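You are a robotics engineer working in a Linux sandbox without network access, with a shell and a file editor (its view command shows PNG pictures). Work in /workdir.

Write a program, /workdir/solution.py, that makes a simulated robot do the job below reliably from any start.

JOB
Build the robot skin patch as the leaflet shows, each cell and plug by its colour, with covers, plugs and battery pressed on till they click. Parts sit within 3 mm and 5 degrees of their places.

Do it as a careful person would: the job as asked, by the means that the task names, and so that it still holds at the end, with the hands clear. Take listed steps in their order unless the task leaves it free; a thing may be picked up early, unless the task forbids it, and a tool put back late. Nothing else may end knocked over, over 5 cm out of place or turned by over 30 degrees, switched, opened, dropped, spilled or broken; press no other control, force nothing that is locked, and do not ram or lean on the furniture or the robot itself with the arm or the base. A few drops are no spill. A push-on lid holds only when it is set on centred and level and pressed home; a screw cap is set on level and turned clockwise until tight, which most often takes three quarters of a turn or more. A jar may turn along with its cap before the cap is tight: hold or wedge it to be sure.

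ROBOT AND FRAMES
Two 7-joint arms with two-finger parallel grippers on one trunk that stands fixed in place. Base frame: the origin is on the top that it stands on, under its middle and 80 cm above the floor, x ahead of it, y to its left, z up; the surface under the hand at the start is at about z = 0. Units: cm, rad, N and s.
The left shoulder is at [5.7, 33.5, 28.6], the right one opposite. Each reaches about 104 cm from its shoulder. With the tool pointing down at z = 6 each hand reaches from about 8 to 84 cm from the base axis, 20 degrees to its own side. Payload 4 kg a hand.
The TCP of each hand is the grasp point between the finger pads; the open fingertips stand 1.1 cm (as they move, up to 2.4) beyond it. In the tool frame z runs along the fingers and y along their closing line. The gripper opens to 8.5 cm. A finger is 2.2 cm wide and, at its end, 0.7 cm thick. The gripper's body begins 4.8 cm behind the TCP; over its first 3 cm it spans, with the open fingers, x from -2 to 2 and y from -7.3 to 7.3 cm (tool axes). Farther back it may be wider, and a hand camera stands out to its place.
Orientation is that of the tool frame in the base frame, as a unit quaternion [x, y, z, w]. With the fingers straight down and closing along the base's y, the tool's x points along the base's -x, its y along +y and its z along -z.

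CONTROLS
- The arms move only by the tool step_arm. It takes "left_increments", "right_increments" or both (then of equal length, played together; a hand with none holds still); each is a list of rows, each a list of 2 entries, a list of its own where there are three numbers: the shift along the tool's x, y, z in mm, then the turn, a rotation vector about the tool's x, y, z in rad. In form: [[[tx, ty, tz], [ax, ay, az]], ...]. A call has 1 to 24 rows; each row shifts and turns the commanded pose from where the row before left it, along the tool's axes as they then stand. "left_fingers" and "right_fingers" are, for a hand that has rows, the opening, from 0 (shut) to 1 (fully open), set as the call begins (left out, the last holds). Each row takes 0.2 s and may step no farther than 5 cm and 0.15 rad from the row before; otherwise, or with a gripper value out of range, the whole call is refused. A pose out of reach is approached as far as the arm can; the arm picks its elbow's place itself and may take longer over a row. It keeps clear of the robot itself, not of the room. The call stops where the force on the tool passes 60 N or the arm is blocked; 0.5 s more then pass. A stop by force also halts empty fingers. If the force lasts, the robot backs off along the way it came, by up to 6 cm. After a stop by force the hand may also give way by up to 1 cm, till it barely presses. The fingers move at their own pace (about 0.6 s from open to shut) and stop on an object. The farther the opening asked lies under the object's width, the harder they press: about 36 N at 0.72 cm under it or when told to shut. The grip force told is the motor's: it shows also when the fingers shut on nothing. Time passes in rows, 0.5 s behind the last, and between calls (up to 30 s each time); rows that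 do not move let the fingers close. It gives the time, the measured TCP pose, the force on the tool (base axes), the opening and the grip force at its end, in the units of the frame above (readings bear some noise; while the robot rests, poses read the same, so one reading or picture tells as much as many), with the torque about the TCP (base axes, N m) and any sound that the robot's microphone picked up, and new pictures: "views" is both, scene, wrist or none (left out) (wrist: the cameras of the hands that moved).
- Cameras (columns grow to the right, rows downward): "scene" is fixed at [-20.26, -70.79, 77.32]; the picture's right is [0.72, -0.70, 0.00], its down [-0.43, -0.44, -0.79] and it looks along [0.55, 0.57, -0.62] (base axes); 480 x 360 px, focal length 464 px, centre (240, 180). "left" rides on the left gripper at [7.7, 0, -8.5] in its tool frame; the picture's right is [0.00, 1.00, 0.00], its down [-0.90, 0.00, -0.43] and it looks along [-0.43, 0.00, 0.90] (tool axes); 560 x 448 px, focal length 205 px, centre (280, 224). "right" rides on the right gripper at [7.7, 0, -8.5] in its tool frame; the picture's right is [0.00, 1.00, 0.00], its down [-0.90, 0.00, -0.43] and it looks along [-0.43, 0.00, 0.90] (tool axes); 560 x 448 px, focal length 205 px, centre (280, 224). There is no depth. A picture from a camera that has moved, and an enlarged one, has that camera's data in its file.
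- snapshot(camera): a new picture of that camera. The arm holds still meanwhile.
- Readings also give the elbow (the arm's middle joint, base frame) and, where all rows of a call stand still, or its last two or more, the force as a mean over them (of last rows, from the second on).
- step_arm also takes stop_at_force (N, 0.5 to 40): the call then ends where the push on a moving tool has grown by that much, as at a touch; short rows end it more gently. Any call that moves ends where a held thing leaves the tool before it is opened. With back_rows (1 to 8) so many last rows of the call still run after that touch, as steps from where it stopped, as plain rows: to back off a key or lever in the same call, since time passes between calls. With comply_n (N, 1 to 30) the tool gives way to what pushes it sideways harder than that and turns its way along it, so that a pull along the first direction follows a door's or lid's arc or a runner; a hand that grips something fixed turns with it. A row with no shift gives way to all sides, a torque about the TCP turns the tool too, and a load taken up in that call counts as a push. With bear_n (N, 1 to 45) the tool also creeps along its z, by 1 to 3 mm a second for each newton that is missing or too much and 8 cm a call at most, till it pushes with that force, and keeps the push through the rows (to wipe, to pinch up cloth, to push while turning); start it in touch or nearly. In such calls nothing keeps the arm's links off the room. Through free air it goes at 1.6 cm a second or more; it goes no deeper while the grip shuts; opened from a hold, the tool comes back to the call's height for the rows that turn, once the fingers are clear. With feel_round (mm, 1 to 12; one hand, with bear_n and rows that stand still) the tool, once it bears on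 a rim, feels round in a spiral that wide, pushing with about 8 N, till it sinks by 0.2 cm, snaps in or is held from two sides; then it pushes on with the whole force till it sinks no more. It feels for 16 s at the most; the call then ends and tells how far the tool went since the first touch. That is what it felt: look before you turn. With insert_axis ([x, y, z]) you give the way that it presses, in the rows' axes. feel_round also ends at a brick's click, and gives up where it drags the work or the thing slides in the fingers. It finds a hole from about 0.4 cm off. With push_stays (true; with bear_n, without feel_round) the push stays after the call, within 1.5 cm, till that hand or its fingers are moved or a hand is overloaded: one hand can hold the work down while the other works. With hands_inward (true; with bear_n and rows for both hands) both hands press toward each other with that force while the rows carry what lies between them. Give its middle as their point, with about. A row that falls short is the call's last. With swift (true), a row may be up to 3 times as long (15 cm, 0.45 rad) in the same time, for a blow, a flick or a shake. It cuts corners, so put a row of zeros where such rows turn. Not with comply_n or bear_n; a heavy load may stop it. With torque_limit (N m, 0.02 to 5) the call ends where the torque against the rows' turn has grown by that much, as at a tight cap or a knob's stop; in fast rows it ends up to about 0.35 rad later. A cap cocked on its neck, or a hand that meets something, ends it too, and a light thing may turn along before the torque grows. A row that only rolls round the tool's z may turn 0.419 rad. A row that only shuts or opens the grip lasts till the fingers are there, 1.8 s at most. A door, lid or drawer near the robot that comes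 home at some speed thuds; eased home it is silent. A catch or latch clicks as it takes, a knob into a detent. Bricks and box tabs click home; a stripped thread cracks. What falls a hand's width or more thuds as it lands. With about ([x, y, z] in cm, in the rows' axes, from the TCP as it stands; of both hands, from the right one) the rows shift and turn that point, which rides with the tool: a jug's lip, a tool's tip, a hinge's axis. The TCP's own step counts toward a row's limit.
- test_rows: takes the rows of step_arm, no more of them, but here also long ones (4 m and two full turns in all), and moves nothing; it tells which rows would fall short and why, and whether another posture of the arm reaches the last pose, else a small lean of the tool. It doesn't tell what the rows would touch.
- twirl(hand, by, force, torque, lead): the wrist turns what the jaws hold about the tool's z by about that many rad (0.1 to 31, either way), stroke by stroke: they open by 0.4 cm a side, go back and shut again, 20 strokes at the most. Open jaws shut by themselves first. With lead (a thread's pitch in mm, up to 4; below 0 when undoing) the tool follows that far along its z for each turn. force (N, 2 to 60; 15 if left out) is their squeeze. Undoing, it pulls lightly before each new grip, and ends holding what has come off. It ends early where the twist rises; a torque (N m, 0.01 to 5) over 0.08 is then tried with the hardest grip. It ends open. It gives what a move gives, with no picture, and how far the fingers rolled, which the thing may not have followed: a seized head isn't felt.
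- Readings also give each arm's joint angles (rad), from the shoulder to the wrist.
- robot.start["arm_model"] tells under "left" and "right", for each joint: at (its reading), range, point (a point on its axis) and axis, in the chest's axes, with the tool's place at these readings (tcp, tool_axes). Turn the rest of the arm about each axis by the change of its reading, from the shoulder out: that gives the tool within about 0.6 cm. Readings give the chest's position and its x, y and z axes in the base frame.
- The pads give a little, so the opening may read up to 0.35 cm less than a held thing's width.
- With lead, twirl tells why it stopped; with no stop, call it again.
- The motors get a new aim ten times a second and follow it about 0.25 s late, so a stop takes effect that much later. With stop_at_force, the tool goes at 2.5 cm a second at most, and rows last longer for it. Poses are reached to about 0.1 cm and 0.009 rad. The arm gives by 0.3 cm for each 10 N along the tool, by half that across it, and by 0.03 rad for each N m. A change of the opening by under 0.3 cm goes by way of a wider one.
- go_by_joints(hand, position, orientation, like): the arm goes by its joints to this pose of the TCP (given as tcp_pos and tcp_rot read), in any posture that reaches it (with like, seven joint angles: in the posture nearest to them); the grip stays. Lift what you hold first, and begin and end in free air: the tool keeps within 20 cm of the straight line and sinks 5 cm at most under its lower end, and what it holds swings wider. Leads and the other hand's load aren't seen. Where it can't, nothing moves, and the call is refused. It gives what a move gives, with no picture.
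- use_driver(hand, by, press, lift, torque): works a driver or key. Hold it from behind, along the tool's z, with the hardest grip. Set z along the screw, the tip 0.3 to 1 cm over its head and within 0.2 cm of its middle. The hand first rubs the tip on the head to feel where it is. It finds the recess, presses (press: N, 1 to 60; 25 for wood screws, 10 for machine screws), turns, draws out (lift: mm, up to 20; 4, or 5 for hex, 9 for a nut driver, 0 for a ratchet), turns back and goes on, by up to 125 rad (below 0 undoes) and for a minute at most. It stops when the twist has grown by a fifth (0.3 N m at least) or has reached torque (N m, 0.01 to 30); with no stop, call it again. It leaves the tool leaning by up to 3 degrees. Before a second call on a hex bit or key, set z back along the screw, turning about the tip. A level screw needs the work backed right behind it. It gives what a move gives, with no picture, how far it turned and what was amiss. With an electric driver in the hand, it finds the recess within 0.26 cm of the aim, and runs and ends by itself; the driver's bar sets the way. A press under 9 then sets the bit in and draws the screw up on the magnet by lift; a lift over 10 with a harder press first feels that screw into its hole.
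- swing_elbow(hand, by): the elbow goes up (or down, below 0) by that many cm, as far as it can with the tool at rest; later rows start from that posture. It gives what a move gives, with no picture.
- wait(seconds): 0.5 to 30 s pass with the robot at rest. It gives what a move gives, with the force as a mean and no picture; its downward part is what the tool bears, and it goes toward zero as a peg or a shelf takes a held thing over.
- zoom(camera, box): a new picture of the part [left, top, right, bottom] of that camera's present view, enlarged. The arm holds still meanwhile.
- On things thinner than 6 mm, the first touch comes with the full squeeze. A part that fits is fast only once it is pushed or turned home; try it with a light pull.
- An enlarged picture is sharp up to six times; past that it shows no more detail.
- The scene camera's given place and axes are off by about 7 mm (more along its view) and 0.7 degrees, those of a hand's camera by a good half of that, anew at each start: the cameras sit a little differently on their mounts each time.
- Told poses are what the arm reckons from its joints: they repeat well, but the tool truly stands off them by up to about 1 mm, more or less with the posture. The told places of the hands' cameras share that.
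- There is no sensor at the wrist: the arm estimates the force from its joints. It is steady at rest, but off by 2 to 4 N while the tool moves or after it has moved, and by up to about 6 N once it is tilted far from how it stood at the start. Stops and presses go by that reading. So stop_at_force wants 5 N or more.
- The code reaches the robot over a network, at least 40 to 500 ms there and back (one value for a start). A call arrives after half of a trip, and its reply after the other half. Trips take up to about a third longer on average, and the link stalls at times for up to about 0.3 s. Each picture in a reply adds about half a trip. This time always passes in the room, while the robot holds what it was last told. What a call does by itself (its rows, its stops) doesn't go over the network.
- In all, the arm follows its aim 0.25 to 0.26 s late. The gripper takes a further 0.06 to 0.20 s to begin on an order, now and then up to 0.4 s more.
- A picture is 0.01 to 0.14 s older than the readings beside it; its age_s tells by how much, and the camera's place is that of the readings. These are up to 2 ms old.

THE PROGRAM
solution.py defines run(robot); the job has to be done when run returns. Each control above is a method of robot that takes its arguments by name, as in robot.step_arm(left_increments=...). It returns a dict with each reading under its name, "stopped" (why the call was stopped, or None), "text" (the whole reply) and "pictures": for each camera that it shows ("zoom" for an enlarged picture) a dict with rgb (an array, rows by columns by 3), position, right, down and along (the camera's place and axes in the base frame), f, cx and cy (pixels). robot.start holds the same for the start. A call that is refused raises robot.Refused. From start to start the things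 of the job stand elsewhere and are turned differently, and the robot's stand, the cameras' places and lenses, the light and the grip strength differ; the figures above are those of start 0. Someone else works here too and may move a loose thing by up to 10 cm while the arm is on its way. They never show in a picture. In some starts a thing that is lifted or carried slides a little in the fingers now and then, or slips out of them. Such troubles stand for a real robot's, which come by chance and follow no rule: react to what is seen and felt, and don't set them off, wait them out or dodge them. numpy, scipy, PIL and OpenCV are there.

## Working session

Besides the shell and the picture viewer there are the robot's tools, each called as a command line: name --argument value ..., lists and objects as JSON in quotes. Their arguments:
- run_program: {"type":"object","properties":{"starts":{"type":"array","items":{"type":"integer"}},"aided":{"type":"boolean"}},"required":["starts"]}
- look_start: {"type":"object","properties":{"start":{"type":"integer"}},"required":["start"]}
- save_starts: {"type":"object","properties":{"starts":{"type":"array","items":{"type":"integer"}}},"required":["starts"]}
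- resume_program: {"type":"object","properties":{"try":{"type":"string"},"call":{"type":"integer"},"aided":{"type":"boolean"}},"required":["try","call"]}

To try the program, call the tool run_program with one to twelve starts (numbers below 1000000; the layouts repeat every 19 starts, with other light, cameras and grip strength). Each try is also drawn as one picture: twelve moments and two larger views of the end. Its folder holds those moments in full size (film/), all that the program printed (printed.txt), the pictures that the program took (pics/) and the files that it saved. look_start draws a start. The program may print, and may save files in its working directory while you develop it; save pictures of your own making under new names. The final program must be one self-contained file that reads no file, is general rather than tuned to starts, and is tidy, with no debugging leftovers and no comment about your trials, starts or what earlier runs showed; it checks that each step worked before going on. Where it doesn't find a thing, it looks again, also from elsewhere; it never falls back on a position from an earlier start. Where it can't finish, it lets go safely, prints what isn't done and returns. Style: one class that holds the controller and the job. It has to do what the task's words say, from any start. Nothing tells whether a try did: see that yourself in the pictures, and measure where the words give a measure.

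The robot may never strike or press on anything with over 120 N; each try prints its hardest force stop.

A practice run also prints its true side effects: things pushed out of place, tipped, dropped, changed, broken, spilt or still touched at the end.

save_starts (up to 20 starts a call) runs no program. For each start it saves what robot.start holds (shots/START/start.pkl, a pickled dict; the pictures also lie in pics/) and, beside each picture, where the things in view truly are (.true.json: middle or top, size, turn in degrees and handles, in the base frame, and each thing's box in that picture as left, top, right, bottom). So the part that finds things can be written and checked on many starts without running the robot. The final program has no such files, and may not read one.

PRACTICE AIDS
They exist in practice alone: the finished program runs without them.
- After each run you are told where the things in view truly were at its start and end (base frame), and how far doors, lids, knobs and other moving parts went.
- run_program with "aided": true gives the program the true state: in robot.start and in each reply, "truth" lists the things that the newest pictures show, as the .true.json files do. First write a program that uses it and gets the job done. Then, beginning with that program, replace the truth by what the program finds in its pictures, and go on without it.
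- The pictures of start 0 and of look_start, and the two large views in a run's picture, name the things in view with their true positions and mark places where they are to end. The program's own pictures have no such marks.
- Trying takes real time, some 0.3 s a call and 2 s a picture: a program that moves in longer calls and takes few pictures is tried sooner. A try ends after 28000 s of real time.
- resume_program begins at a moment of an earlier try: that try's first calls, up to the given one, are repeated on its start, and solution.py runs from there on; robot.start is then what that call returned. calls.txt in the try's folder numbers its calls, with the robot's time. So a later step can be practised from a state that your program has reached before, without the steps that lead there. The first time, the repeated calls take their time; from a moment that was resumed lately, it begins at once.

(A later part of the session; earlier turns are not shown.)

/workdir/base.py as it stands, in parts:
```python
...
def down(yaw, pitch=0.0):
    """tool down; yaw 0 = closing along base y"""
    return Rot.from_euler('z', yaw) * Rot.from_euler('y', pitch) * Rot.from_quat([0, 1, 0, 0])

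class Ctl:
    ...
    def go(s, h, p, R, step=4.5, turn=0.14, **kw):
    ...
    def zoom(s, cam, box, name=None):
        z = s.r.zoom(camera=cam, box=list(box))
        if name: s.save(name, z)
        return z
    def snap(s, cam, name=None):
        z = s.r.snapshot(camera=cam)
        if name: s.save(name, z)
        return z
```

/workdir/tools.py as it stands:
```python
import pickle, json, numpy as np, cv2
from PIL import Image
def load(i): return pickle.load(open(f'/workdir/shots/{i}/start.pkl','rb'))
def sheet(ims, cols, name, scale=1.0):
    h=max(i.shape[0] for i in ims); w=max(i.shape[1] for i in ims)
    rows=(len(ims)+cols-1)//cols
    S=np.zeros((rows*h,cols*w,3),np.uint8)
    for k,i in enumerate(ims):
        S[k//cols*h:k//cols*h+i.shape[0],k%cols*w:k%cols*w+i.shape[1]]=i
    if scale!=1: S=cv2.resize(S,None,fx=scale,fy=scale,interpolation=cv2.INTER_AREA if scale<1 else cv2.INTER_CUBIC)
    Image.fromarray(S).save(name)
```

View /workdir/runs/002_start0/film.png

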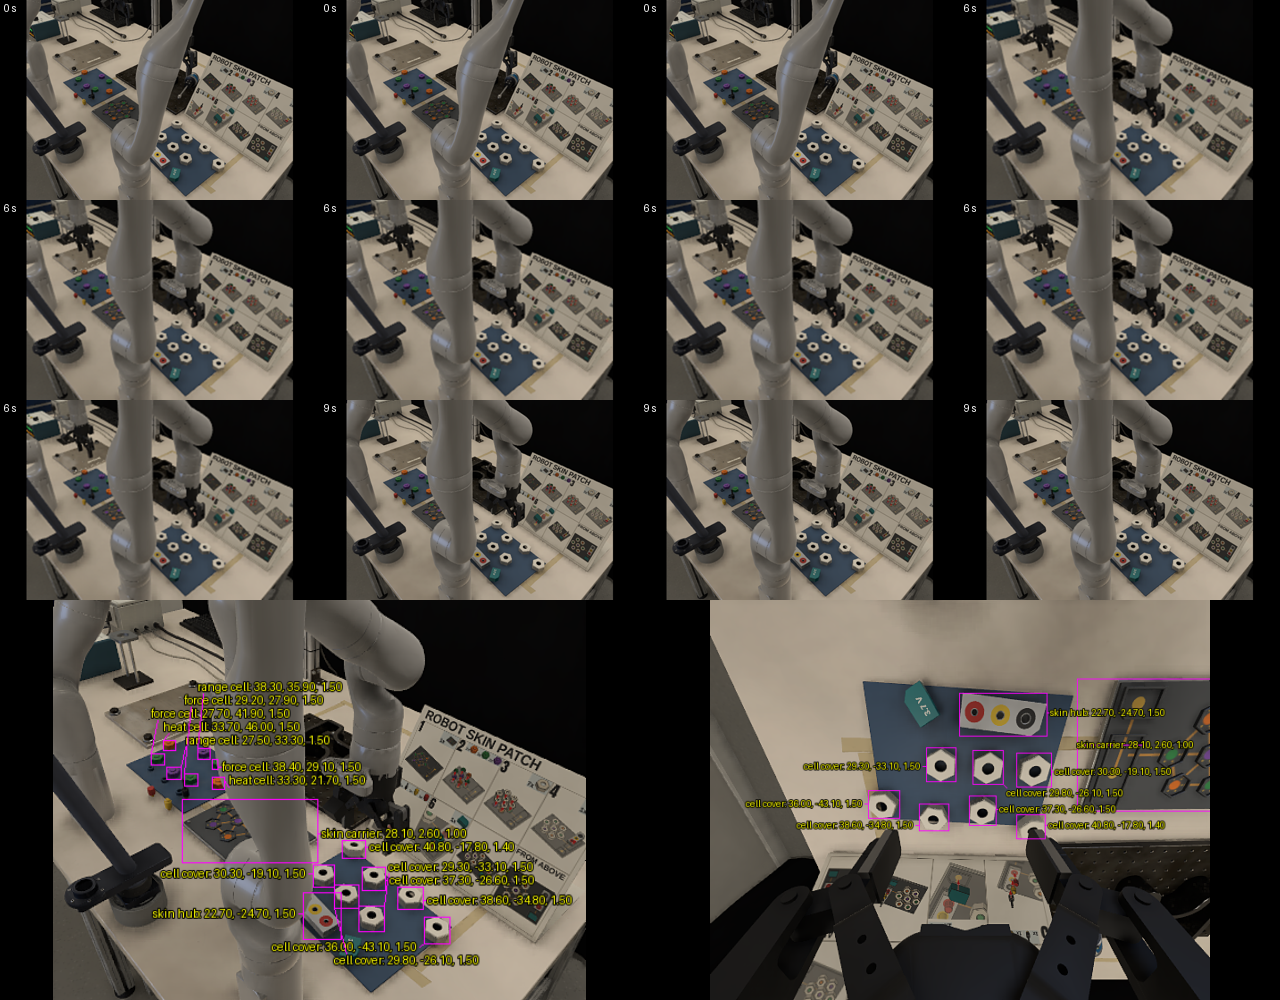

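```bash
cd /workdir; python3 -c "
from tools import *
d='runs/002_start0/pics/'
L=lambda n: np.array(Image.open(d+n+'.png').convert('RGB'))
sheet([L('003_right')[::-1,::-1],L('004_zoom')[::-1,::-1],L('009_left'),L('010_zoom'),L('011_zoom'),L('014_zoom')],3,'tmp/a.png')
"
```

```text
(no output)
```

View /workdir/tmp/a.png

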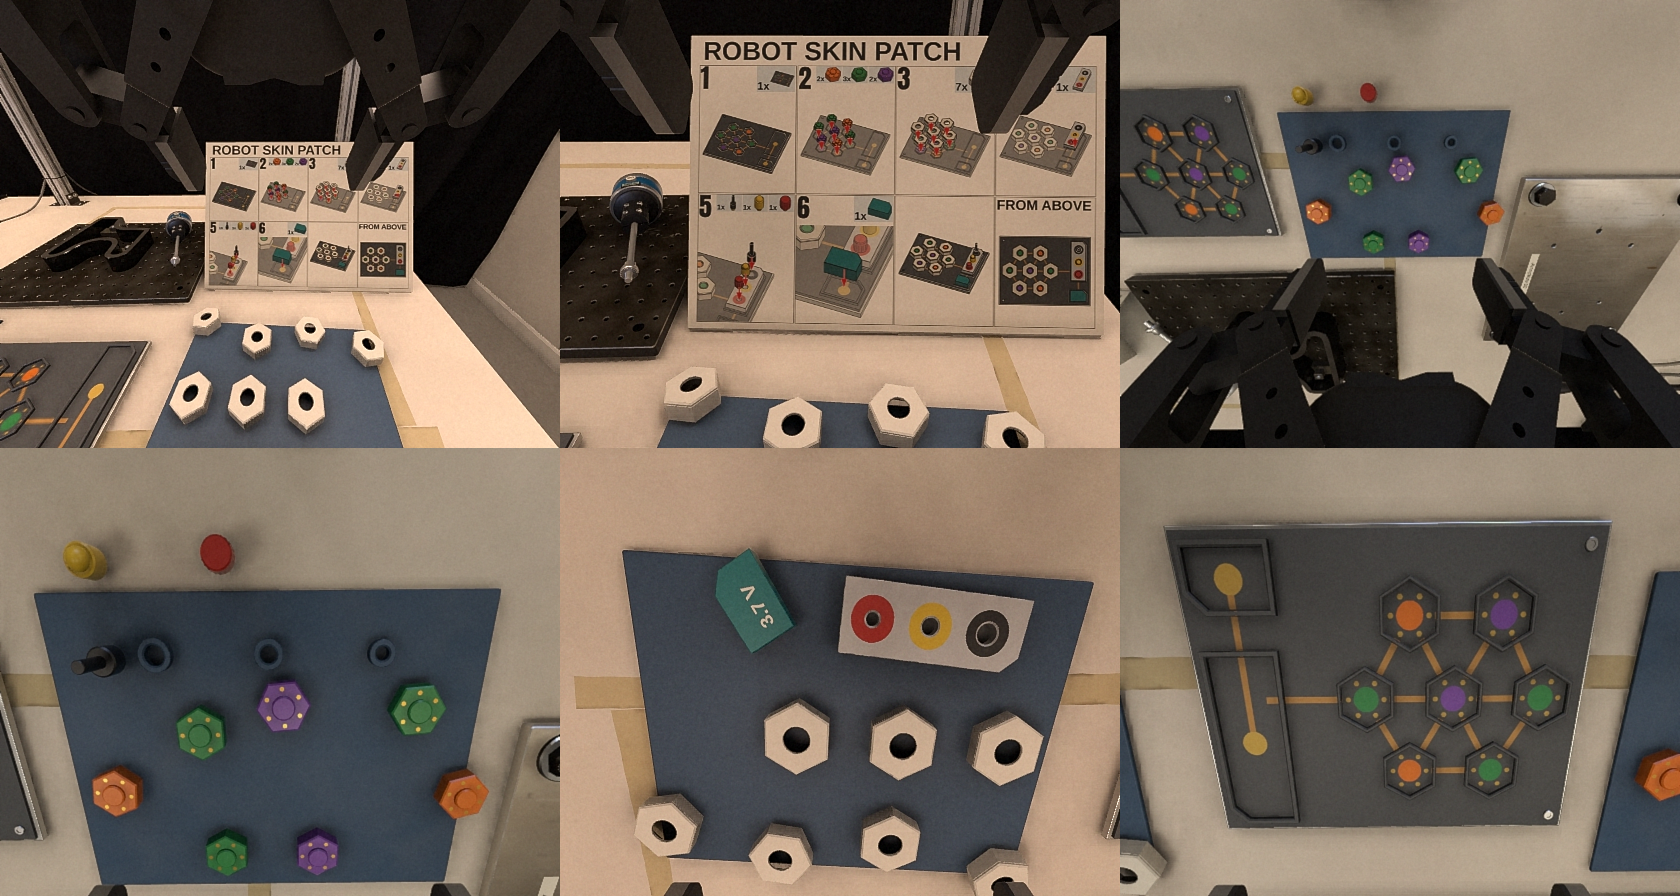

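```bash
cd /workdir; cat >> base.py <<'E'

def project(pic, P):
    d = np.asarray(P, float) - pic['position']
    z = d @ pic['along']
    return np.stack([pic['cx'] + pic['f'] * (d @ pic['right']) / z, pic['cy'] + pic['f'] * (d @ pic['down']) / z], -1)

def zoom_at(c, cam, pic, P, k=6, name=None):
    u, v = project(pic, P)
    w, h = 560 / k, 448 / k
    l = min(max(u - w / 2, 0), 560 - w); t = min(max(v - h / 2, 0), 448 - h)
    return c.zoom(cam, [l, t, l + w, t + h], name)
E
cat base.py > solution.py; cat >> solution.py <<'E'
def run(robot):
    c = Ctl(robot)
    print([t['name'] for t in robot.start['truth']] if isinstance(robot.start['truth'], list) else robot.start['truth'])
    c.go('right', [30, -30, 30], down(0, -0.6))
    pic = c.snap('right')['pictures']['right']
    # panels in the unrotated picture
    for r in range(2):
        for k in range(4):
            u = 560 - (232 + 50.5 * k); v = 448 - (190 + 64 * r)
            c.zoom('right', [u - 46, v - 37, u + 46, v + 37])
    c.go('right', [26, -30, 14], down(0, 0))
    pic = c.snap('right')['pictures']['right']
    for P, k in (([22.7,-24.7,2],2.5), ([21,-33.5,2],4), ([29.8,-26.1,2],6), ([36,-43.1,2],6)):
        zoom_at(c, 'right', pic, P, k)
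    c.go('right', [18, -30, 12], down(0, -0.5))
    pic = c.snap('right')['pictures']['right']
    for P, k in (([22.7,-24.7,2],2.5), ([21,-33.5,2],4), ([29.8,-26.1,2],6), ([40.8,-17.8,2],6)):
        zoom_at(c, 'right', pic, P, k)
    c.go('right', [30, -35, 25], down(0, 0))
    c.go('left', [26, 28, 14], down(0, 0))
    pic = c.snap('left')['pictures']['left']
    for P, k in (([24,22.5,2],5), ([19.3,23,2],5), ([19,30,2],5), ([27.5,33.3,2],6), ([24,33,1],6)):
        zoom_at(c, 'left', pic, P, k)
    c.go('left', [38, 28, 12], down(0, 0.9))
    pic = c.snap('left')['pictures']['left']
    for P, k in (([24,22.5,2],6), ([19.3,23,2],6), ([19,30,2],6), ([27.5,33.3,2],6), ([24,33,1],6), ([28,3,1],3)):
        zoom_at(c, 'left', pic, P, k)
    c.go('left', [33, 3, 14], down(0, 0))
    pic = c.snap('left')['pictures']['left']
    for P, k in (([28,5,1],6), ([22,-6,1],4), ([31,-6,1],3)):
        zoom_at(c, 'left', pic, P, k)
E
```

```text
(no output)
```

run_program --starts '[0]' --aided true

```text
start 0: the program ran to its end; ended at 15 s after 43 calls; force stops 0; side effects: none; picture: runs/003_start0/film.png
truly, at the start (base frame, cm): skin carrier middle [28.1, 2.6, 1.0], turned -90.0 degrees; range cell middle [27.5, 33.3, 1.5], turned 5.0 degrees; force cell middle [38.4, 29.1, 1.5], turned -90.0 degrees; heat cell middle [33.7, 46.0, 1.5], turned -104.0 degrees; force cell middle [27.7, 41.9, 1.5], turned -175.0 degrees; force cell middle [29.2, 27.9, 1.5], turned -89.0 degrees; range cell middle [38.3, 35.9, 1.5], turned -90.0 degrees; heat cell middle [33.3, 21.7, 1.5], turned -97.0 degrees; skin hub middle [22.7, -24.7, 1.5], turned -7.0 degrees; cell cover middle [40.8, -17.8, 1.4], turned -12.0 degrees; cell cover middle [37.3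, -26.6, 1.5], turned -94.0 degrees; cell cover middle [38.6, -34.8, 1.5], turned -70.0 degrees; cell cover middle [36.0, -43.1, 1.5], turned 67.0 degrees; cell cover middle [30.3, -19.1, 1.5], turned -94.0 degrees; cell cover middle [29.8, -26.1, 1.5], turned -94.0 degrees; cell cover middle [29.3, -33.1, 1.5], turned -94.0 degrees
truly, at the end (base frame, cm): skin carrier middle [28.1, 2.6, 1.0], turned -90.0 degrees; range cell middle [27.5, 33.3, 1.5], turned 5.0 degrees; force cell middle [38.4, 29.1, 1.5], turned -90.0 degrees; heat cell middle [33.7, 46.0, 1.5], turned -104.0 degrees; force cell middle [27.7, 41.9, 1.5], turned -175.0 degrees; force cell middle [29.2, 27.9, 1.5], turned -89.0 degrees; range cell middle [38.3, 35.9, 1.5], turned -90.0 degrees; heat cell middle [33.3, 21.7, 1.5], turned -97.0 degrees; skin hub middle [22.7, -24.7, 1.5], turned -7.0 degrees; cell cover middle [40.8, -17.8, 1.4], turned -12.0 degrees; cell cover middle [37.3, -26.6, 1.5], turned -94.0 degrees; cell cover middle [38.6, -34.8, 1.5], turned -70.0 degrees; cell cover middle [36.0, -43.1, 1.5], turned 67.0 degrees; cell cover middle [30.3, -19.1, 1.5], turned -94.0 degrees; cell cover middle [29.8, -26.1, 1.5], turned -94.0 degrees; cell cover middle [29.3, -33.1, 1.5], turned -94.0 degrees
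['skin carrier', 'range cell', 'force cell', 'heat cell', 'force cell', 'force cell', 'range cell', 'heat cell', 'skin hub', 'cell cover', 'cell cover', 'cell cover', 'cell cover', 'cell cover', 'cell cover', 'cell cover']
```

```bash
cd /workdir; ls runs/003_start0/pics/*.png | tr '\n' ' '; python3 -c "
from tools import *
import glob
fs=sorted(glob.glob('runs/003_start0/pics/*_zoom.png'))
L=lambda n: np.array(Image.open(n).convert('RGB'))
print(len(fs))
sheet([L(f)[::-1,::-1] for f in fs[:8]],4,'tmp/a.png',0.9)
sheet([L(f) for f in fs[8:16]],4,'tmp/b.png',0.9)
sheet([L(f) for f in fs[16:]],4,'tmp/c.png',0.9)
"
```

```text
runs/003_start0/pics/000_left.png runs/003_start0/pics/000_right.png runs/003_start0/pics/000_scene.png runs/003_start0/pics/002_right.png runs/003_start0/pics/003_zoom.png runs/003_start0/pics/004_zoom.png runs/003_start0/pics/005_zoom.png runs/003_start0/pics/006_zoom.png runs/003_start0/pics/007_zoom.png runs/003_start0/pics/008_zoom.png runs/003_start0/pics/009_zoom.png runs/003_start0/pics/010_zoom.png runs/003_start0/pics/012_right.png runs/003_start0/pics/013_zoom.png runs/003_start0/pics/014_zoom.png runs/003_start0/pics/015_zoom.png runs/003_start0/pics/016_zoom.png runs/003_start0/pics/019_right.png runs/003_start0/pics/020_zoom.png runs/003_start0/pics/021_zoom.png runs/003_start0/pics/022_zoom.png runs/003_start0/pics/023_zoom.png runs/003_start0/pics/026_left.png runs/003_start0/pics/027_zoom.png runs/003_start0/pics/028_zoom.png runs/003_start0/pics/029_zoom.png runs/003_start0/pics/030_zoom.png runs/003_start0/pics/031_zoom.png runs/003_start0/pics/034_left.png runs/003_start0/pics/035_zoom.png runs/003_start0/pics/036_zoom.png runs/003_start0/pics/037_zoom.png runs/003_start0/pics/038_zoom.png runs/003_start0/pics/039_zoom.png runs/003_start0/pics/040_zoom.png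 runs/003_start0/pics/042_left.png runs/003_start0/pics/043_zoom.png runs/003_start0/pics/044_zoom.png runs/003_start0/pics/045_zoom.png 30
```

View /workdir/tmp/a.png

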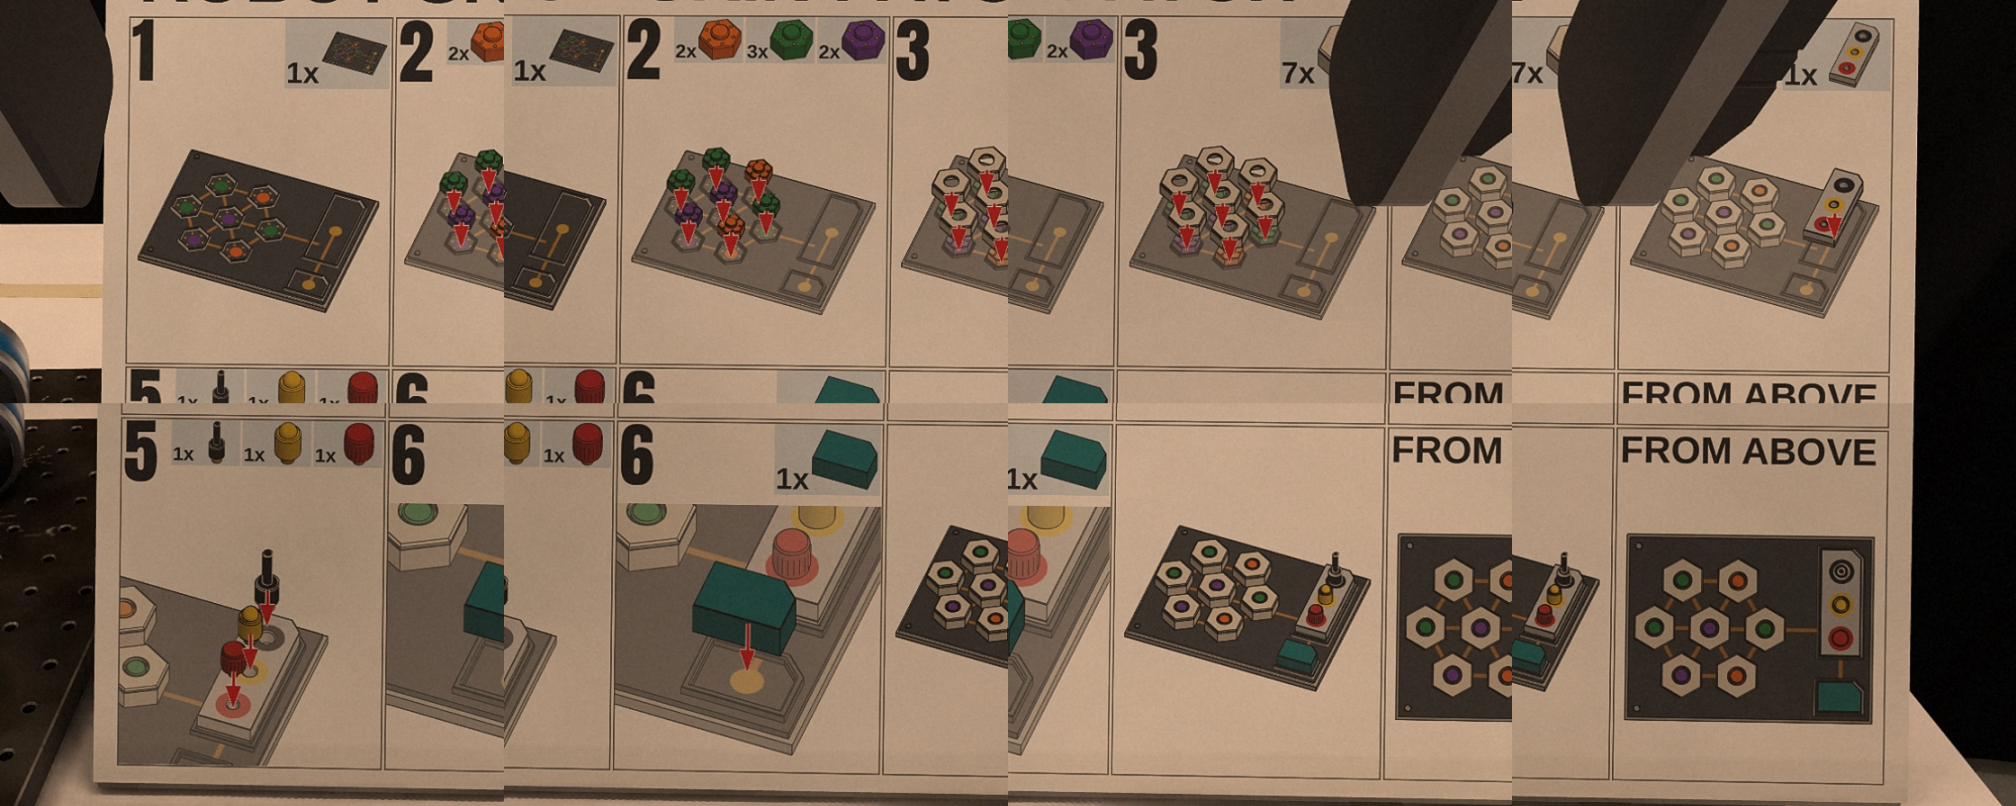

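View /workdir/tmp/b.png

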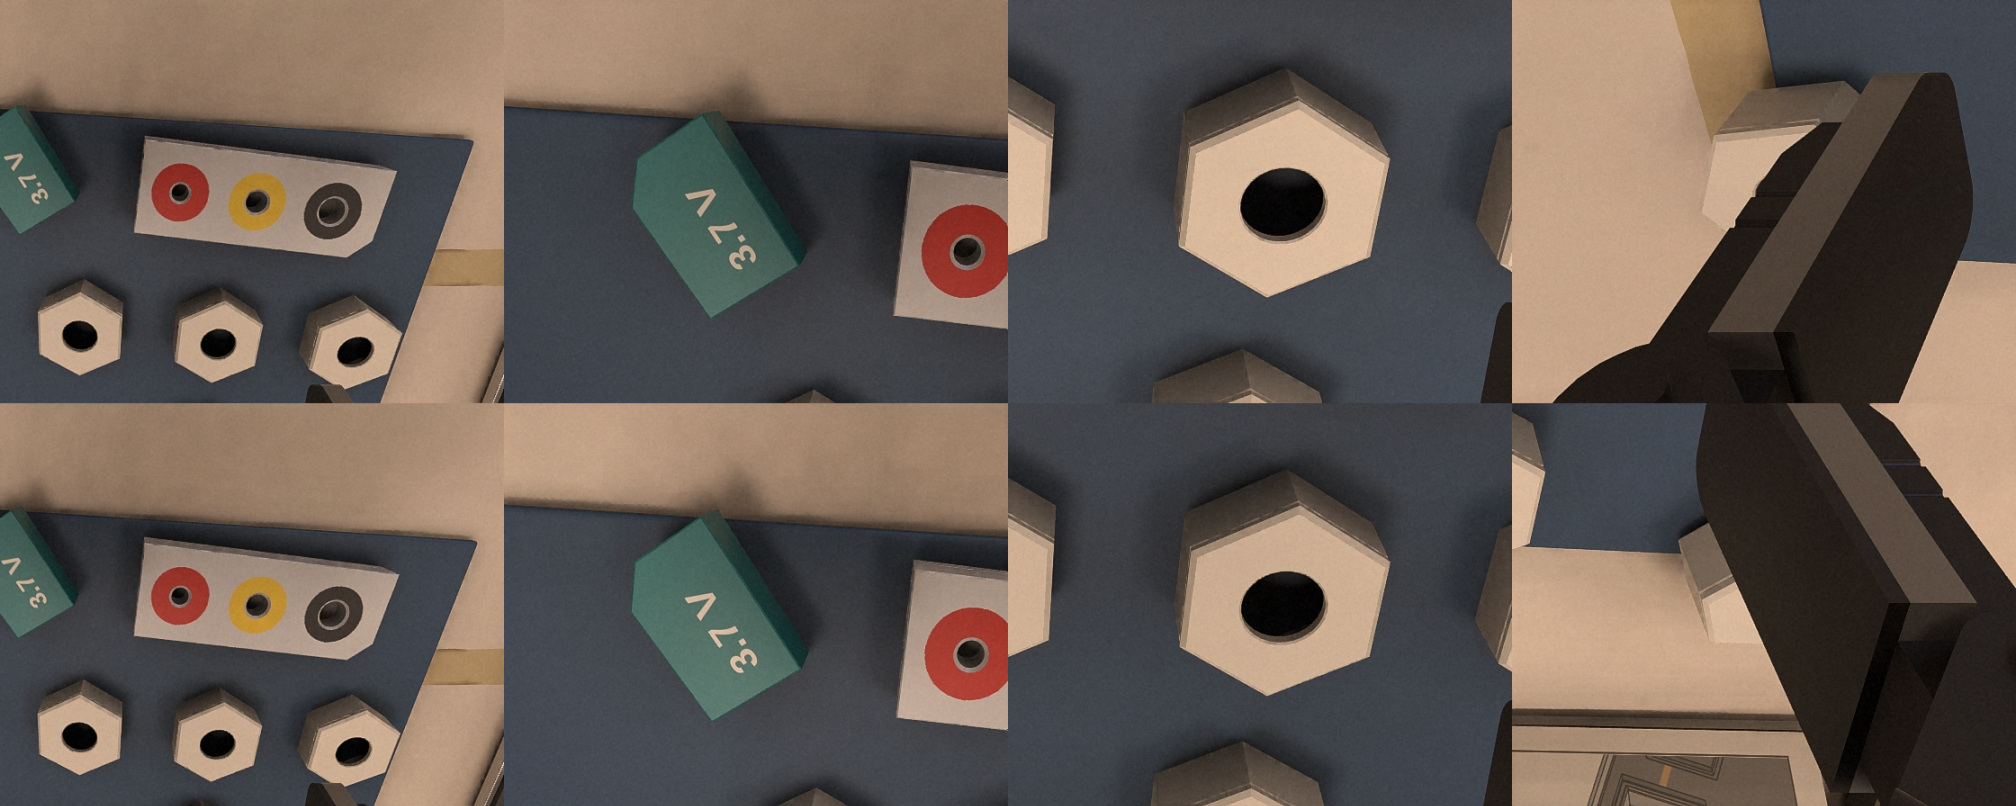

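View /workdir/tmp/c.png

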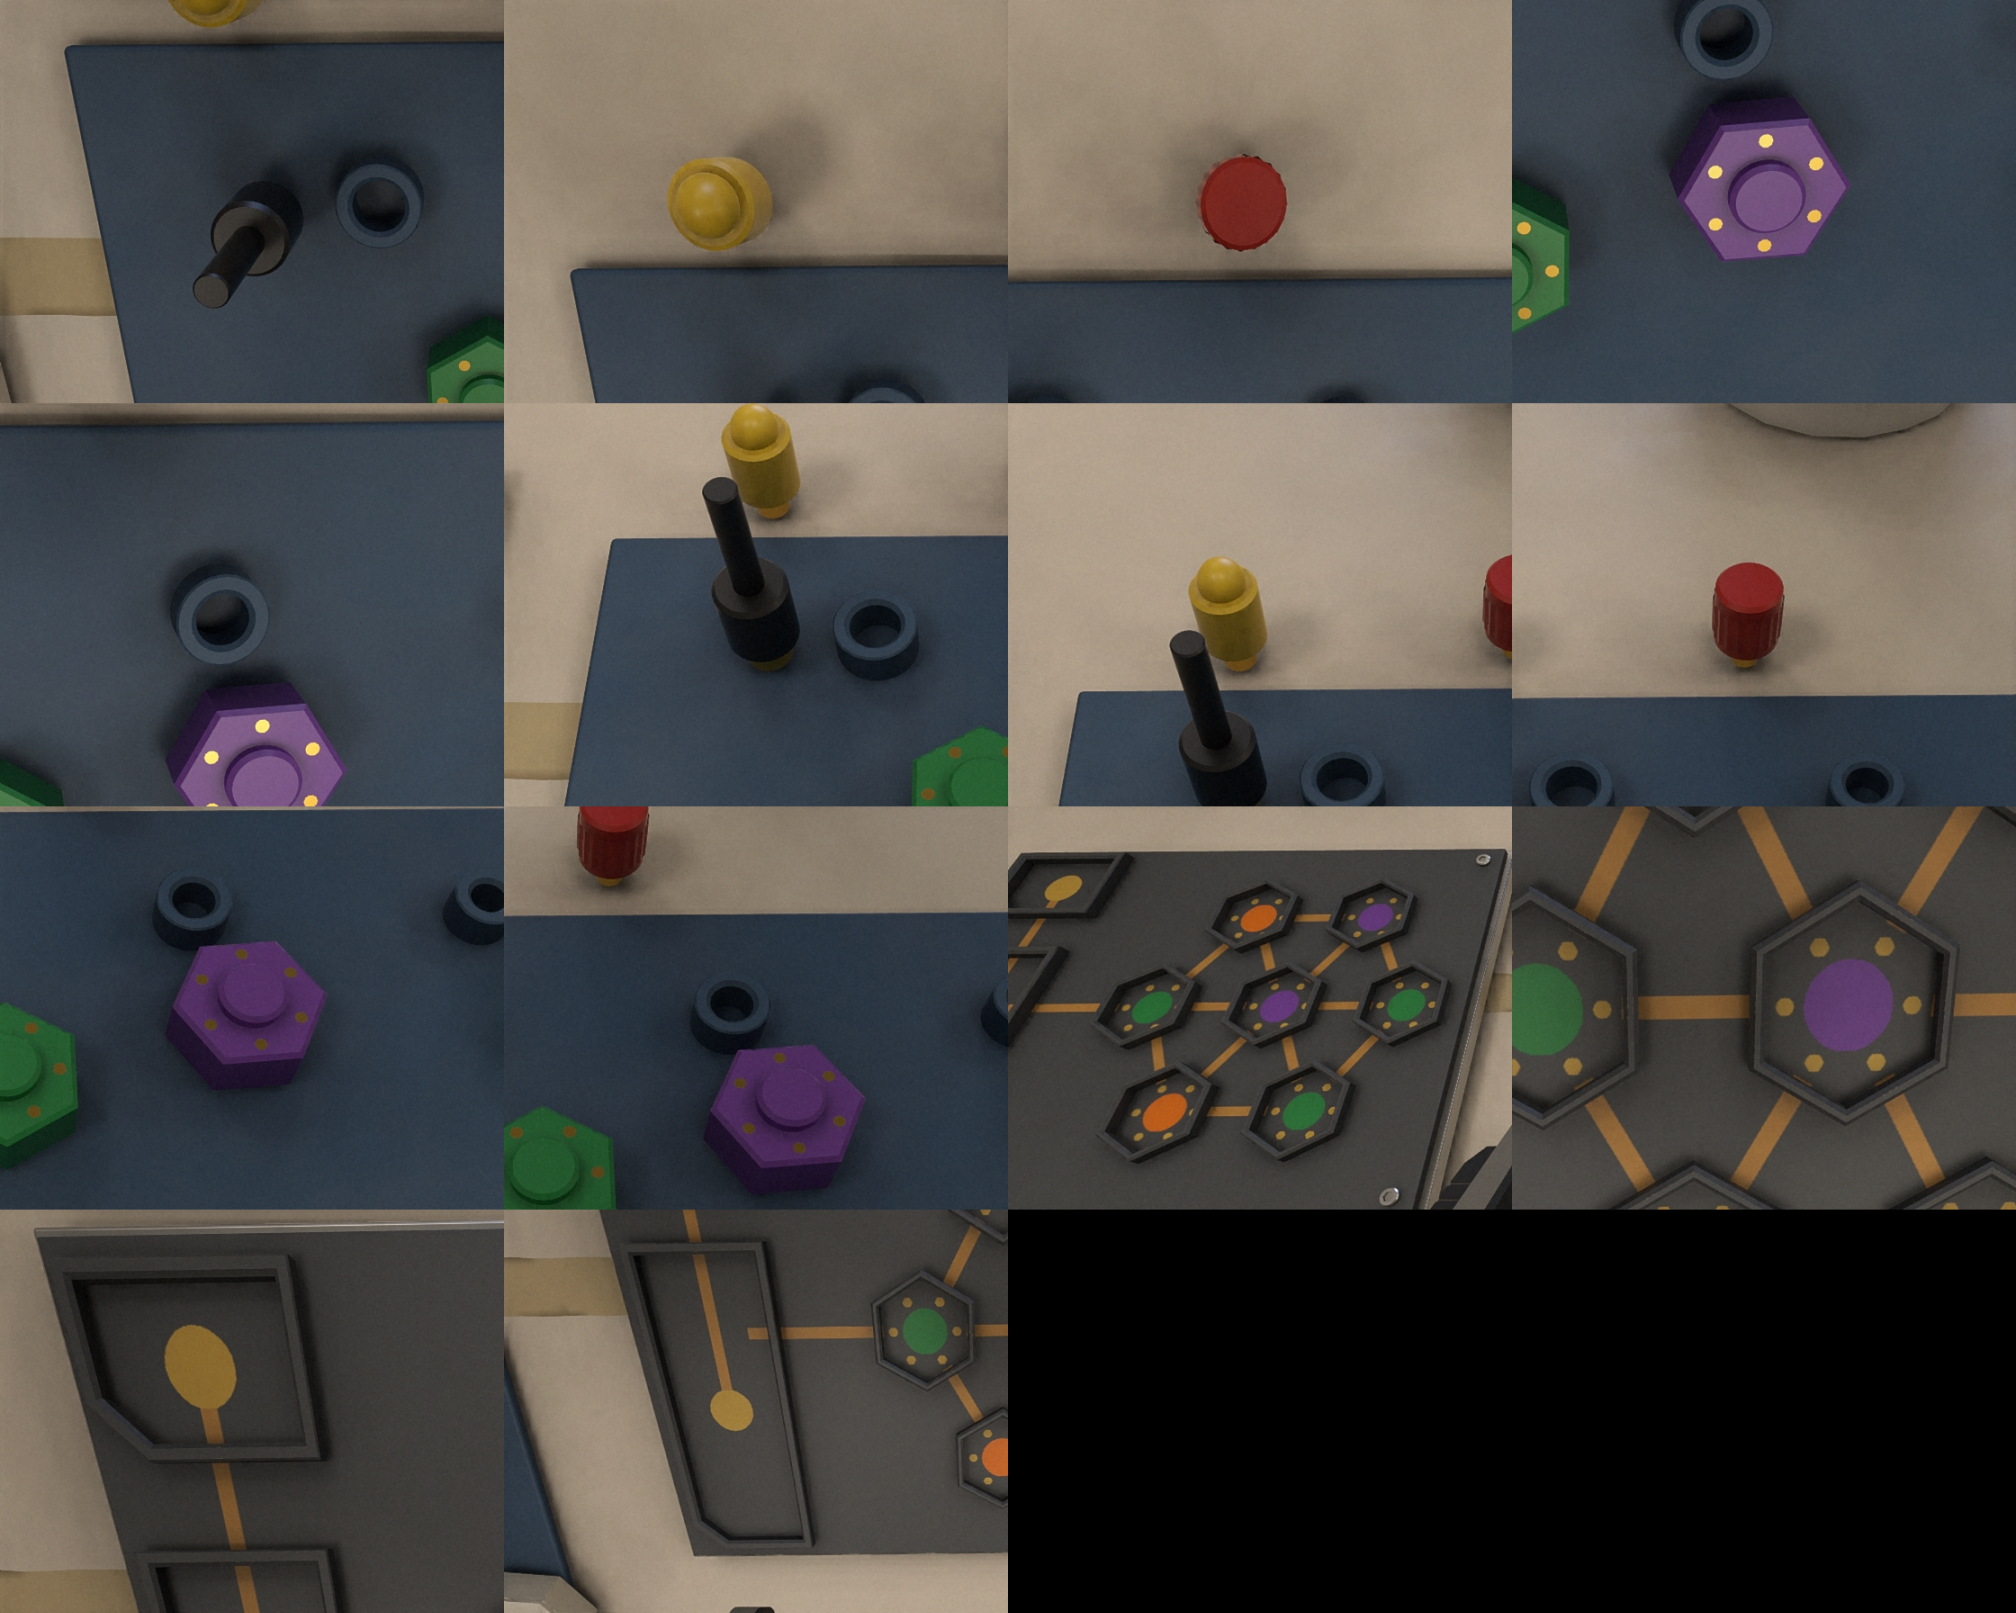

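```bash
cd /workdir; cat > survey.py <<'E'
import numpy as np, cv2, pickle
from scipy.spatial.transform import Rotation as Rot

def down(yaw, pitch=0.0):
    return Rot.from_euler('z', yaw) * Rot.from_euler('y', pitch) * Rot.from_quat([0, 1, 0, 0])
def project(pic, P):
    d = np.asarray(P, float) - pic['position']
    z = d @ pic['along']
    return np.stack([pic['cx'] + pic['f'] * (d @ pic['right']) / z, pic['cy'] + pic['f'] * (d @ pic['down']) / z], -1)

class Ctl:
    def __init__(s, robot):
        s.r = robot; s.last = robot.start; s.log = []
        s.cmd = {h: (np.array(s.last[h + '_tcp_pos'], float), Rot.from_quat(s.last[h + '_tcp_rot']), 0.0, 0.0) for h in ('left', 'right')}
    def go(s, **goal):
        n = 1
        for h, (p, yaw, pitch) in goal.items():
            p0, R0, y0, t0 = s.cmd[h]
            n = max(n, int(np.ceil(np.linalg.norm(np.array(p) - p0) / 4.5)), int(np.ceil(np.hypot(yaw - y0, pitch - t0) / 0.13)))
        rows = {}
        for h, (p, yaw, pitch) in goal.items():
            p0, R0, y0, t0 = s.cmd[h]
            pp, RR = p0, R0; rows[h] = []
            for k in range(1, n + 1):
                a = k / n
                pk = p0 + a * (np.array(p) - p0); Rk = down(y0 + a * (yaw - y0), t0 + a * (pitch - t0))
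                rows[h].append([(RR.inv().apply(pk - pp) * 10).tolist(), (RR.inv() * Rk).as_rotvec().tolist()])
                pp, RR = pk, Rk
            rows[h].append([[0,0,0],[0,0,0]])
            s.cmd[h] = (pp, RR, yaw, pitch)
        for i in range(0, n + 1, 24):
            s.last = s.r.step_arm(**{h + '_increments': r[i:i + 24] for h, r in rows.items()})
            if s.last['stopped']: print('stopped', s.last['stopped'])
        for h in goal:
            print(h, np.round(s.cmd[h][0], 2), np.round(s.last[h + '_tcp_pos'] - s.cmd[h][0], 2), np.round((Rot.from_quat(s.last[h + '_tcp_rot']) * s.cmd[h][1].inv()).as_rotvec(), 4), s.last[h + '_joint angles'], s.last[h + '_elbow'])
    def shot(s, h, box=None, tag=''):
        z = s.r.zoom(camera=h, box=list(box)) if box else s.r.snapshot(camera=h)
        pic = z['pictures']['zoom' if box else h]
        s.log.append(dict(hand=h, tag=tag, pic=pic, move={k: v for k, v in s.last.items() if k != 'pictures'}, rep={k: v for k, v in z.items() if k != 'pictures'}))
        return pic

def run(robot):
    c = Ctl(robot); pi = np.pi
    print(robot.start['left_joint angles'], robot.start['right_joint angles'])
    car = [t for t in robot.start['truth'] if t['name'] == 'skin carrier'][0]
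    cx, cy, _ = car['centre']
    c.go(left=([36, 25, 31], 0.6, 0), right=([36, -25, 31], -0.6, 0))
    c.go(left=([28, 28, 29.5], pi, 0), right=([28, -32, 29.5], -pi, 0))
    for h in ('left', 'right'):
        c.shot(h, tag='over')
        c.shot(h, [120, 0, 440, 256], tag='over2')
    for h, sg in (('left', 1), ('right', -1)):
        for yaw, z in ((pi, 14), (pi / 2, 14), (0.0, 14), (pi / 2, 22)):
            off = 4.5 if z < 20 else 3
            p = np.array([cx + off * np.cos(yaw * sg), cy + off * np.sin(yaw * sg), z])
            c.go(**{h: (p, yaw * sg, 0)})
            c.shot(h, [120, 0, 440, 256], tag='cal')
        c.go(**{h: ([28, 35 * sg, 29.5], pi / 2 * sg, 0)})
    pickle.dump(dict(log=c.log, truth=robot.start['truth']), open('survey.pkl', 'wb'))
E
cp survey.py solution.py
```

```text
(no output)
```

run_program --starts '[0,1]' --aided true

```text
start 0: the program ran to its end; ended at 38 s after 24 calls; force stops 0; side effects: none; picture: runs/004_start0/film.png
truly, at the start (base frame, cm): skin carrier middle [28.1, 2.6, 1.0], turned -90.0 degrees; range cell middle [27.5, 33.3, 1.5], turned 5.0 degrees; force cell middle [38.4, 29.1, 1.5], turned -90.0 degrees; heat cell middle [33.7, 46.0, 1.5], turned -104.0 degrees; force cell middle [27.7, 41.9, 1.5], turned -175.0 degrees; force cell middle [29.2, 27.9, 1.5], turned -89.0 degrees; range cell middle [38.3, 35.9, 1.5], turned -90.0 degrees; heat cell middle [33.3, 21.7, 1.5], turned -97.0 degrees; skin hub middle [22.7, -24.7, 1.5], turned -7.0 degrees; cell cover middle [40.8, -17.8, 1.4], turned -12.0 degrees; cell cover middle [37.3, -26.6, 1.5], turned -94.0 degrees; cell cover middle [38.6, -34.8, 1.5], turned -70.0 degrees; cell cover middle [36.0, -43.1, 1.5],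 turned 67.0 degrees; cell cover middle [30.3, -19.1, 1.5], turned -94.0 degrees; cell cover middle [29.8, -26.1, 1.5], turned -94.0 degrees; cell cover middle [29.3, -33.1, 1.5], turned -94.0 degrees
truly, at the end (base frame, cm): skin carrier middle [28.1, 2.6, 1.0], turned -90.0 degrees; range cell middle [27.5, 33.3, 1.5], turned 5.0 degrees; force cell middle [38.4, 29.1, 1.5], turned -90.0 degrees; heat cell middle [33.7, 46.0, 1.5], turned -104.0 degrees; force cell middle [27.7, 41.9, 1.5], turned -175.0 degrees; force cell middle [29.2, 27.9, 1.5], turned -89.0 degrees; range cell middle [38.3, 35.9, 1.5], turned -90.0 degrees; heat cell middle [33.3, 21.7, 1.5], turned -97.0 degrees; skin hub middle [22.7, -24.7, 1.5], turned -7.0 degrees; cell cover middle [40.8, -17.8, 1.4], turned -12.0 degrees; cell cover middle [37.3, -26.6, 1.5], turned -94.0 degrees; cell cover middle [38.6, -34.8, 1.5], turned -70.0 degrees; cell cover middle [36.0, -43.1, 1.5], turned 67.0 degrees; cell cover middle [30.3, -19.1, 1.5], turned -94.0 degrees; cell cover middle [29.8, -26.1, 1.5], turned -94.0 degrees; cell cover middle [29.3, -33.1, 1.5], turned -94.0 degrees
[-0.489, 0.44, -1.014, 1.442, 0.372, 1.464, 2.621] [-0.052, 0.384, -0.709, 1.614, 0.262, 1.239, 2.436]
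left [36. 25. 31.] [-0.01  0.07  0.  ] [-0.0032 -0.0031  0.0049] [-0.667, 0.07, -0.965, 1.812, 0.056, 1.288, 2.225] [7.39, 35.09, 70.6]
right [ 36. -25.  31.] [ 0.04 -0.03 -0.03] [ 0.0007 -0.0044  0.0052] [-0.309, 0.038, -0.581, 1.82, 0.023, 1.285, 2.267] [7.01, -34.0, 70.59]
left [28.  28.  29.5] [ 0.   -0.05  0.03] [-0.    -0.002  0.002] [-1.049, -0.332, -0.892, 2.035, -0.265, 1.326, 0.248] [-1.71, 21.1, 68.19]
right [ 28.  -32.   29.5] [0.02 0.02 0.02] [ 0.  0. -0.] [-0.632, -0.213, -0.52, 2.051, -0.11, 1.278, 0.152] [-1.8, -28.11, 69.61]
left [23.6  2.6 14. ] [-0.08 -0.    0.09] [-0.    -0.002  0.   ] [-1.25, -0.738, -1.747, 2.042, -0.829, 1.114, -0.108] [-4.28, 6.11, 59.29]
left [28.1  7.1 14. ] [0.   0.03 0.18] [-0.0014  0.0042  0.    ] [-1.606, -0.478, -2.143, 2.073, -0.534, 0.871, 1.342] [5.21, 13.1, 65.69]
left [32.6  2.6 14. ] [-0.01 -0.03  0.12] [ 0.    -0.002 -0.002] [-1.962, -0.48, -2.604, 1.888, -0.316, 0.859, 2.658] [11.9, 14.11, 65.8]
left [28.1  5.6 22. ] [-0.05 -0.03  0.18] [-0.0042  0.0014 -0.0028] [-1.503, -0.346, -2.091, 1.904, -0.344, 1.086, 1.122] [3.49, 18.41, 67.99]
left [28.  35.  29.5] [-0.01  0.04  0.15] [-0.0042  0.0014 -0.0028] [-1.662, 0.515, -2.115, 2.037, 0.436, 1.405, 0.981] [2.7, 52.98, 65.5]
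right [23.6  2.6 14. ] [ 0.03 -0.02  0.05] [-0.     0.002 -0.   ] [0.548, 0.564, -0.806, 1.901, 0.513, 0.897, -1.607] [25.31, -22.08, 64.41]
right [28.1 -1.9 14. ] [ 0.06 -0.04  0.11] [ 0.0042  0.0014 -0.0028] [0.164, 0.759, -1.243, 1.948, 0.833, 1.073, -0.206] [34.28, -29.28, 59.52]
right [32.6  2.6 14. ] [ 0.12 -0.02  0.06] [0.002 0.004 0.   ] [0.19, 1.075, -1.489, 1.735, 1.087, 1.419, 1.274] [42.31, -27.18, 49.1]
right [28.1 -0.4 22. ] [ 0.04 -0.06  0.08] [ 0.0014 -0.0042  0.0028] [0.147, 0.653, -1.326, 1.778, 0.672, 1.257, -0.079] [31.01, -30.43, 62.39]
right [ 28.  -35.   29.5] [-0.02 -0.03  0.18] [ 0.0014  0.0014 -0.0028] [-1.222, 0.874, -2.241, 2.04, 0.649, 1.705, 0.431] [15.52, -63.6, 56.0]

start 1: the program ran to its end; ended at 38 s after 24 calls; force stops 0; side effects: none; picture: runs/004_start1/film.png
truly, at the start (base frame, cm): skin carrier middle [26.3, 0.4, 1.0], turned 1.0 degrees; range cell middle [31.2, 34.9, 1.5], turned -90.0 degrees; force cell middle [36.4, 21.5, 1.5], turned -96.0 degrees; heat cell middle [37.2, 46.8, 1.2], turned -13.0 degrees; force cell middle [34.2, 40.2, 1.5], turned -38.0 degrees; force cell middle [30.8, 24.5, 1.5], turned -150.0 degrees; range cell middle [38.0, 34.9, 1.5], turned -90.0 degrees; heat cell middle [39.0, 16.3, 1.3], turned -62.0 degrees; skin hub middle [21.4, -22.8, 1.5], turned -8.0 degrees; cell cover middle [38.1, -17.2, 1.5], turned -95.0 degrees; cell cover middle [37.4, -24.1, 1.5], turned -95.0 degrees; cell cover middle [38.2, -34.4, 1.5], turned -51.0 degrees; cell cover middle [36.2, -47.7, 0.9], turned -97.0 degrees; cell cover middle [30.6, -16.5, 1.5], turned -95.0 degrees; cell cover middle [29.9, -23.4, 1.5], turned -95.0 degrees; cell cover middle [29.3, -30.4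, 1.5], turned -95.0 degrees
truly, at the end (base frame, cm): skin carrier middle [26.3, 0.4, 1.0], turned 1.0 degrees; range cell middle [31.2, 34.9, 1.5], turned -90.0 degrees; force cell middle [36.4, 21.5, 1.5], turned -96.0 degrees; heat cell middle [37.2, 46.8, 1.2], turned -13.0 degrees; force cell middle [34.2, 40.2, 1.5], turned -38.0 degrees; force cell middle [30.8, 24.5, 1.5], turned -150.0 degrees; range cell middle [38.0, 34.9, 1.5], turned -90.0 degrees; heat cell middle [39.0, 16.3, 1.3], turned -62.0 degrees; skin hub middle [21.4, -22.8, 1.5], turned -8.0 degrees; cell cover middle [38.1, -17.2, 1.5], turned -95.0 degrees; cell cover middle [37.4, -24.1, 1.5], turned -95.0 degrees; cell cover middle [38.2, -34.4, 1.5], turned -51.0 degrees; cell cover middle [36.2, -47.7, 0.9], turned -97.0 degrees; cell cover middle [30.6, -16.5, 1.5], turned -95.0 degrees; cell cover middle [29.9, -23.4, 1.5], turned -95.0 degrees; cell cover middle [29.3, -30.4, 1.5], turned -95.0 degrees
[-0.024, 0.237, -0.534, 1.501, 0.122, 1.436, 2.627] [-0.422, 0.592, -1.112, 1.497, 0.536, 1.382, 2.421]
left [36. 25. 31.] [-0.06 -0.01 -0.03] [-0.0019 -0.0006  0.0011] [-0.145, 0.031, -0.412, 1.824, 0.012, 1.288, 2.271] [7.0, 33.71, 70.61]
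right [ 36. -25.  31.] [-0.01  0.04  0.  ] [ 0.0006  0.0019 -0.003 ] [-0.833, 0.113, -1.182, 1.805, 0.108, 1.295, 2.164] [8.1, -36.69, 70.49]
left [28.  28.  29.5] [-0.02  0.04  0.04] [-0.002  0.     0.   ] [-0.326, -0.188, -0.431, 2.044, -0.084, 1.269, -0.072] [-1.91, 31.0, 69.9]
right [ 28.  -32.   29.5] [-0.01  0.03  0.08] [ 0.    -0.002 -0.   ] [-1.368, -0.422, -0.908, 2.044, -0.337, 1.377, 0.574] [1.7, -15.81, 66.7]
left [21.8  0.4 14. ] [-0.01  0.01  0.05] [-0.    -0.    -0.004] [0.595, 0.459, -0.702, 2.014, 0.405, 0.81, -1.529] [21.5, 23.31, 66.51]
left [26.3  4.9 14. ] [0.07 0.01 0.09] [-0.0014 -0.0014 -0.0028] [0.145, 0.623, -1.157, 2.053, 0.721, 0.946, -0.119] [29.99, 30.4, 63.12]
left [30.8  0.4 14. ] [ 0.06 -0.03  0.02] [0.    0.006 0.008] [0.136, 0.981, -1.442, 1.85, 1.016, 1.309, 1.262] [40.39, 29.41, 52.51]
left [26.3  3.4 22. ] [ 0.02 -0.03  0.12] [ 0.0028 -0.      0.0014] [0.087, 0.522, -1.272, 1.876, 0.548, 1.161, 0.012] [26.42, 32.17, 65.39]
left [28.  35.  29.5] [-0.02  0.02  0.14] [ 0.0028 -0.      0.0014] [-1.29, 0.812, -2.208, 2.04, 0.625, 1.646, 0.52] [12.88, 62.39, 57.92]
right [21.8  0.4 14. ] [-0.04  0.08  0.04] [-0.004 -0.    -0.   ] [-1.211, -0.742, -1.806, 1.979, -0.815, 1.119, -0.237] [-5.39, -6.39, 59.19]
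right [26.3 -4.1 14. ] [ 0.04 -0.01  0.09] [-0.0014  0.0042 -0.    ] [-1.548, -0.496, -2.183, 2.035, -0.529, 0.881, 1.23] [3.99, -12.59, 65.39]
right [30.8  0.4 14. ] [0.11 0.06 0.12] [-0.004 -0.002  0.   ] [-1.911, -0.499, -2.639, 1.845, -0.3, 0.874, 2.557] [11.19, -13.2, 65.41]
right [26.3 -2.6 22. ] [0.06 0.03 0.18] [ 0.0042  0.0014 -0.0028] [-1.463, -0.37, -2.135, 1.864, -0.354, 1.1, 1.031] [2.81, -17.6, 67.6]
right [ 28.  -35.   29.5] [-0.05  0.04  0.15] [ 0.0042  0.0014 -0.    ] [-1.648, 0.525, -2.119, 2.039, 0.445, 1.412, 0.958] [2.9, -53.49, 65.21]
```

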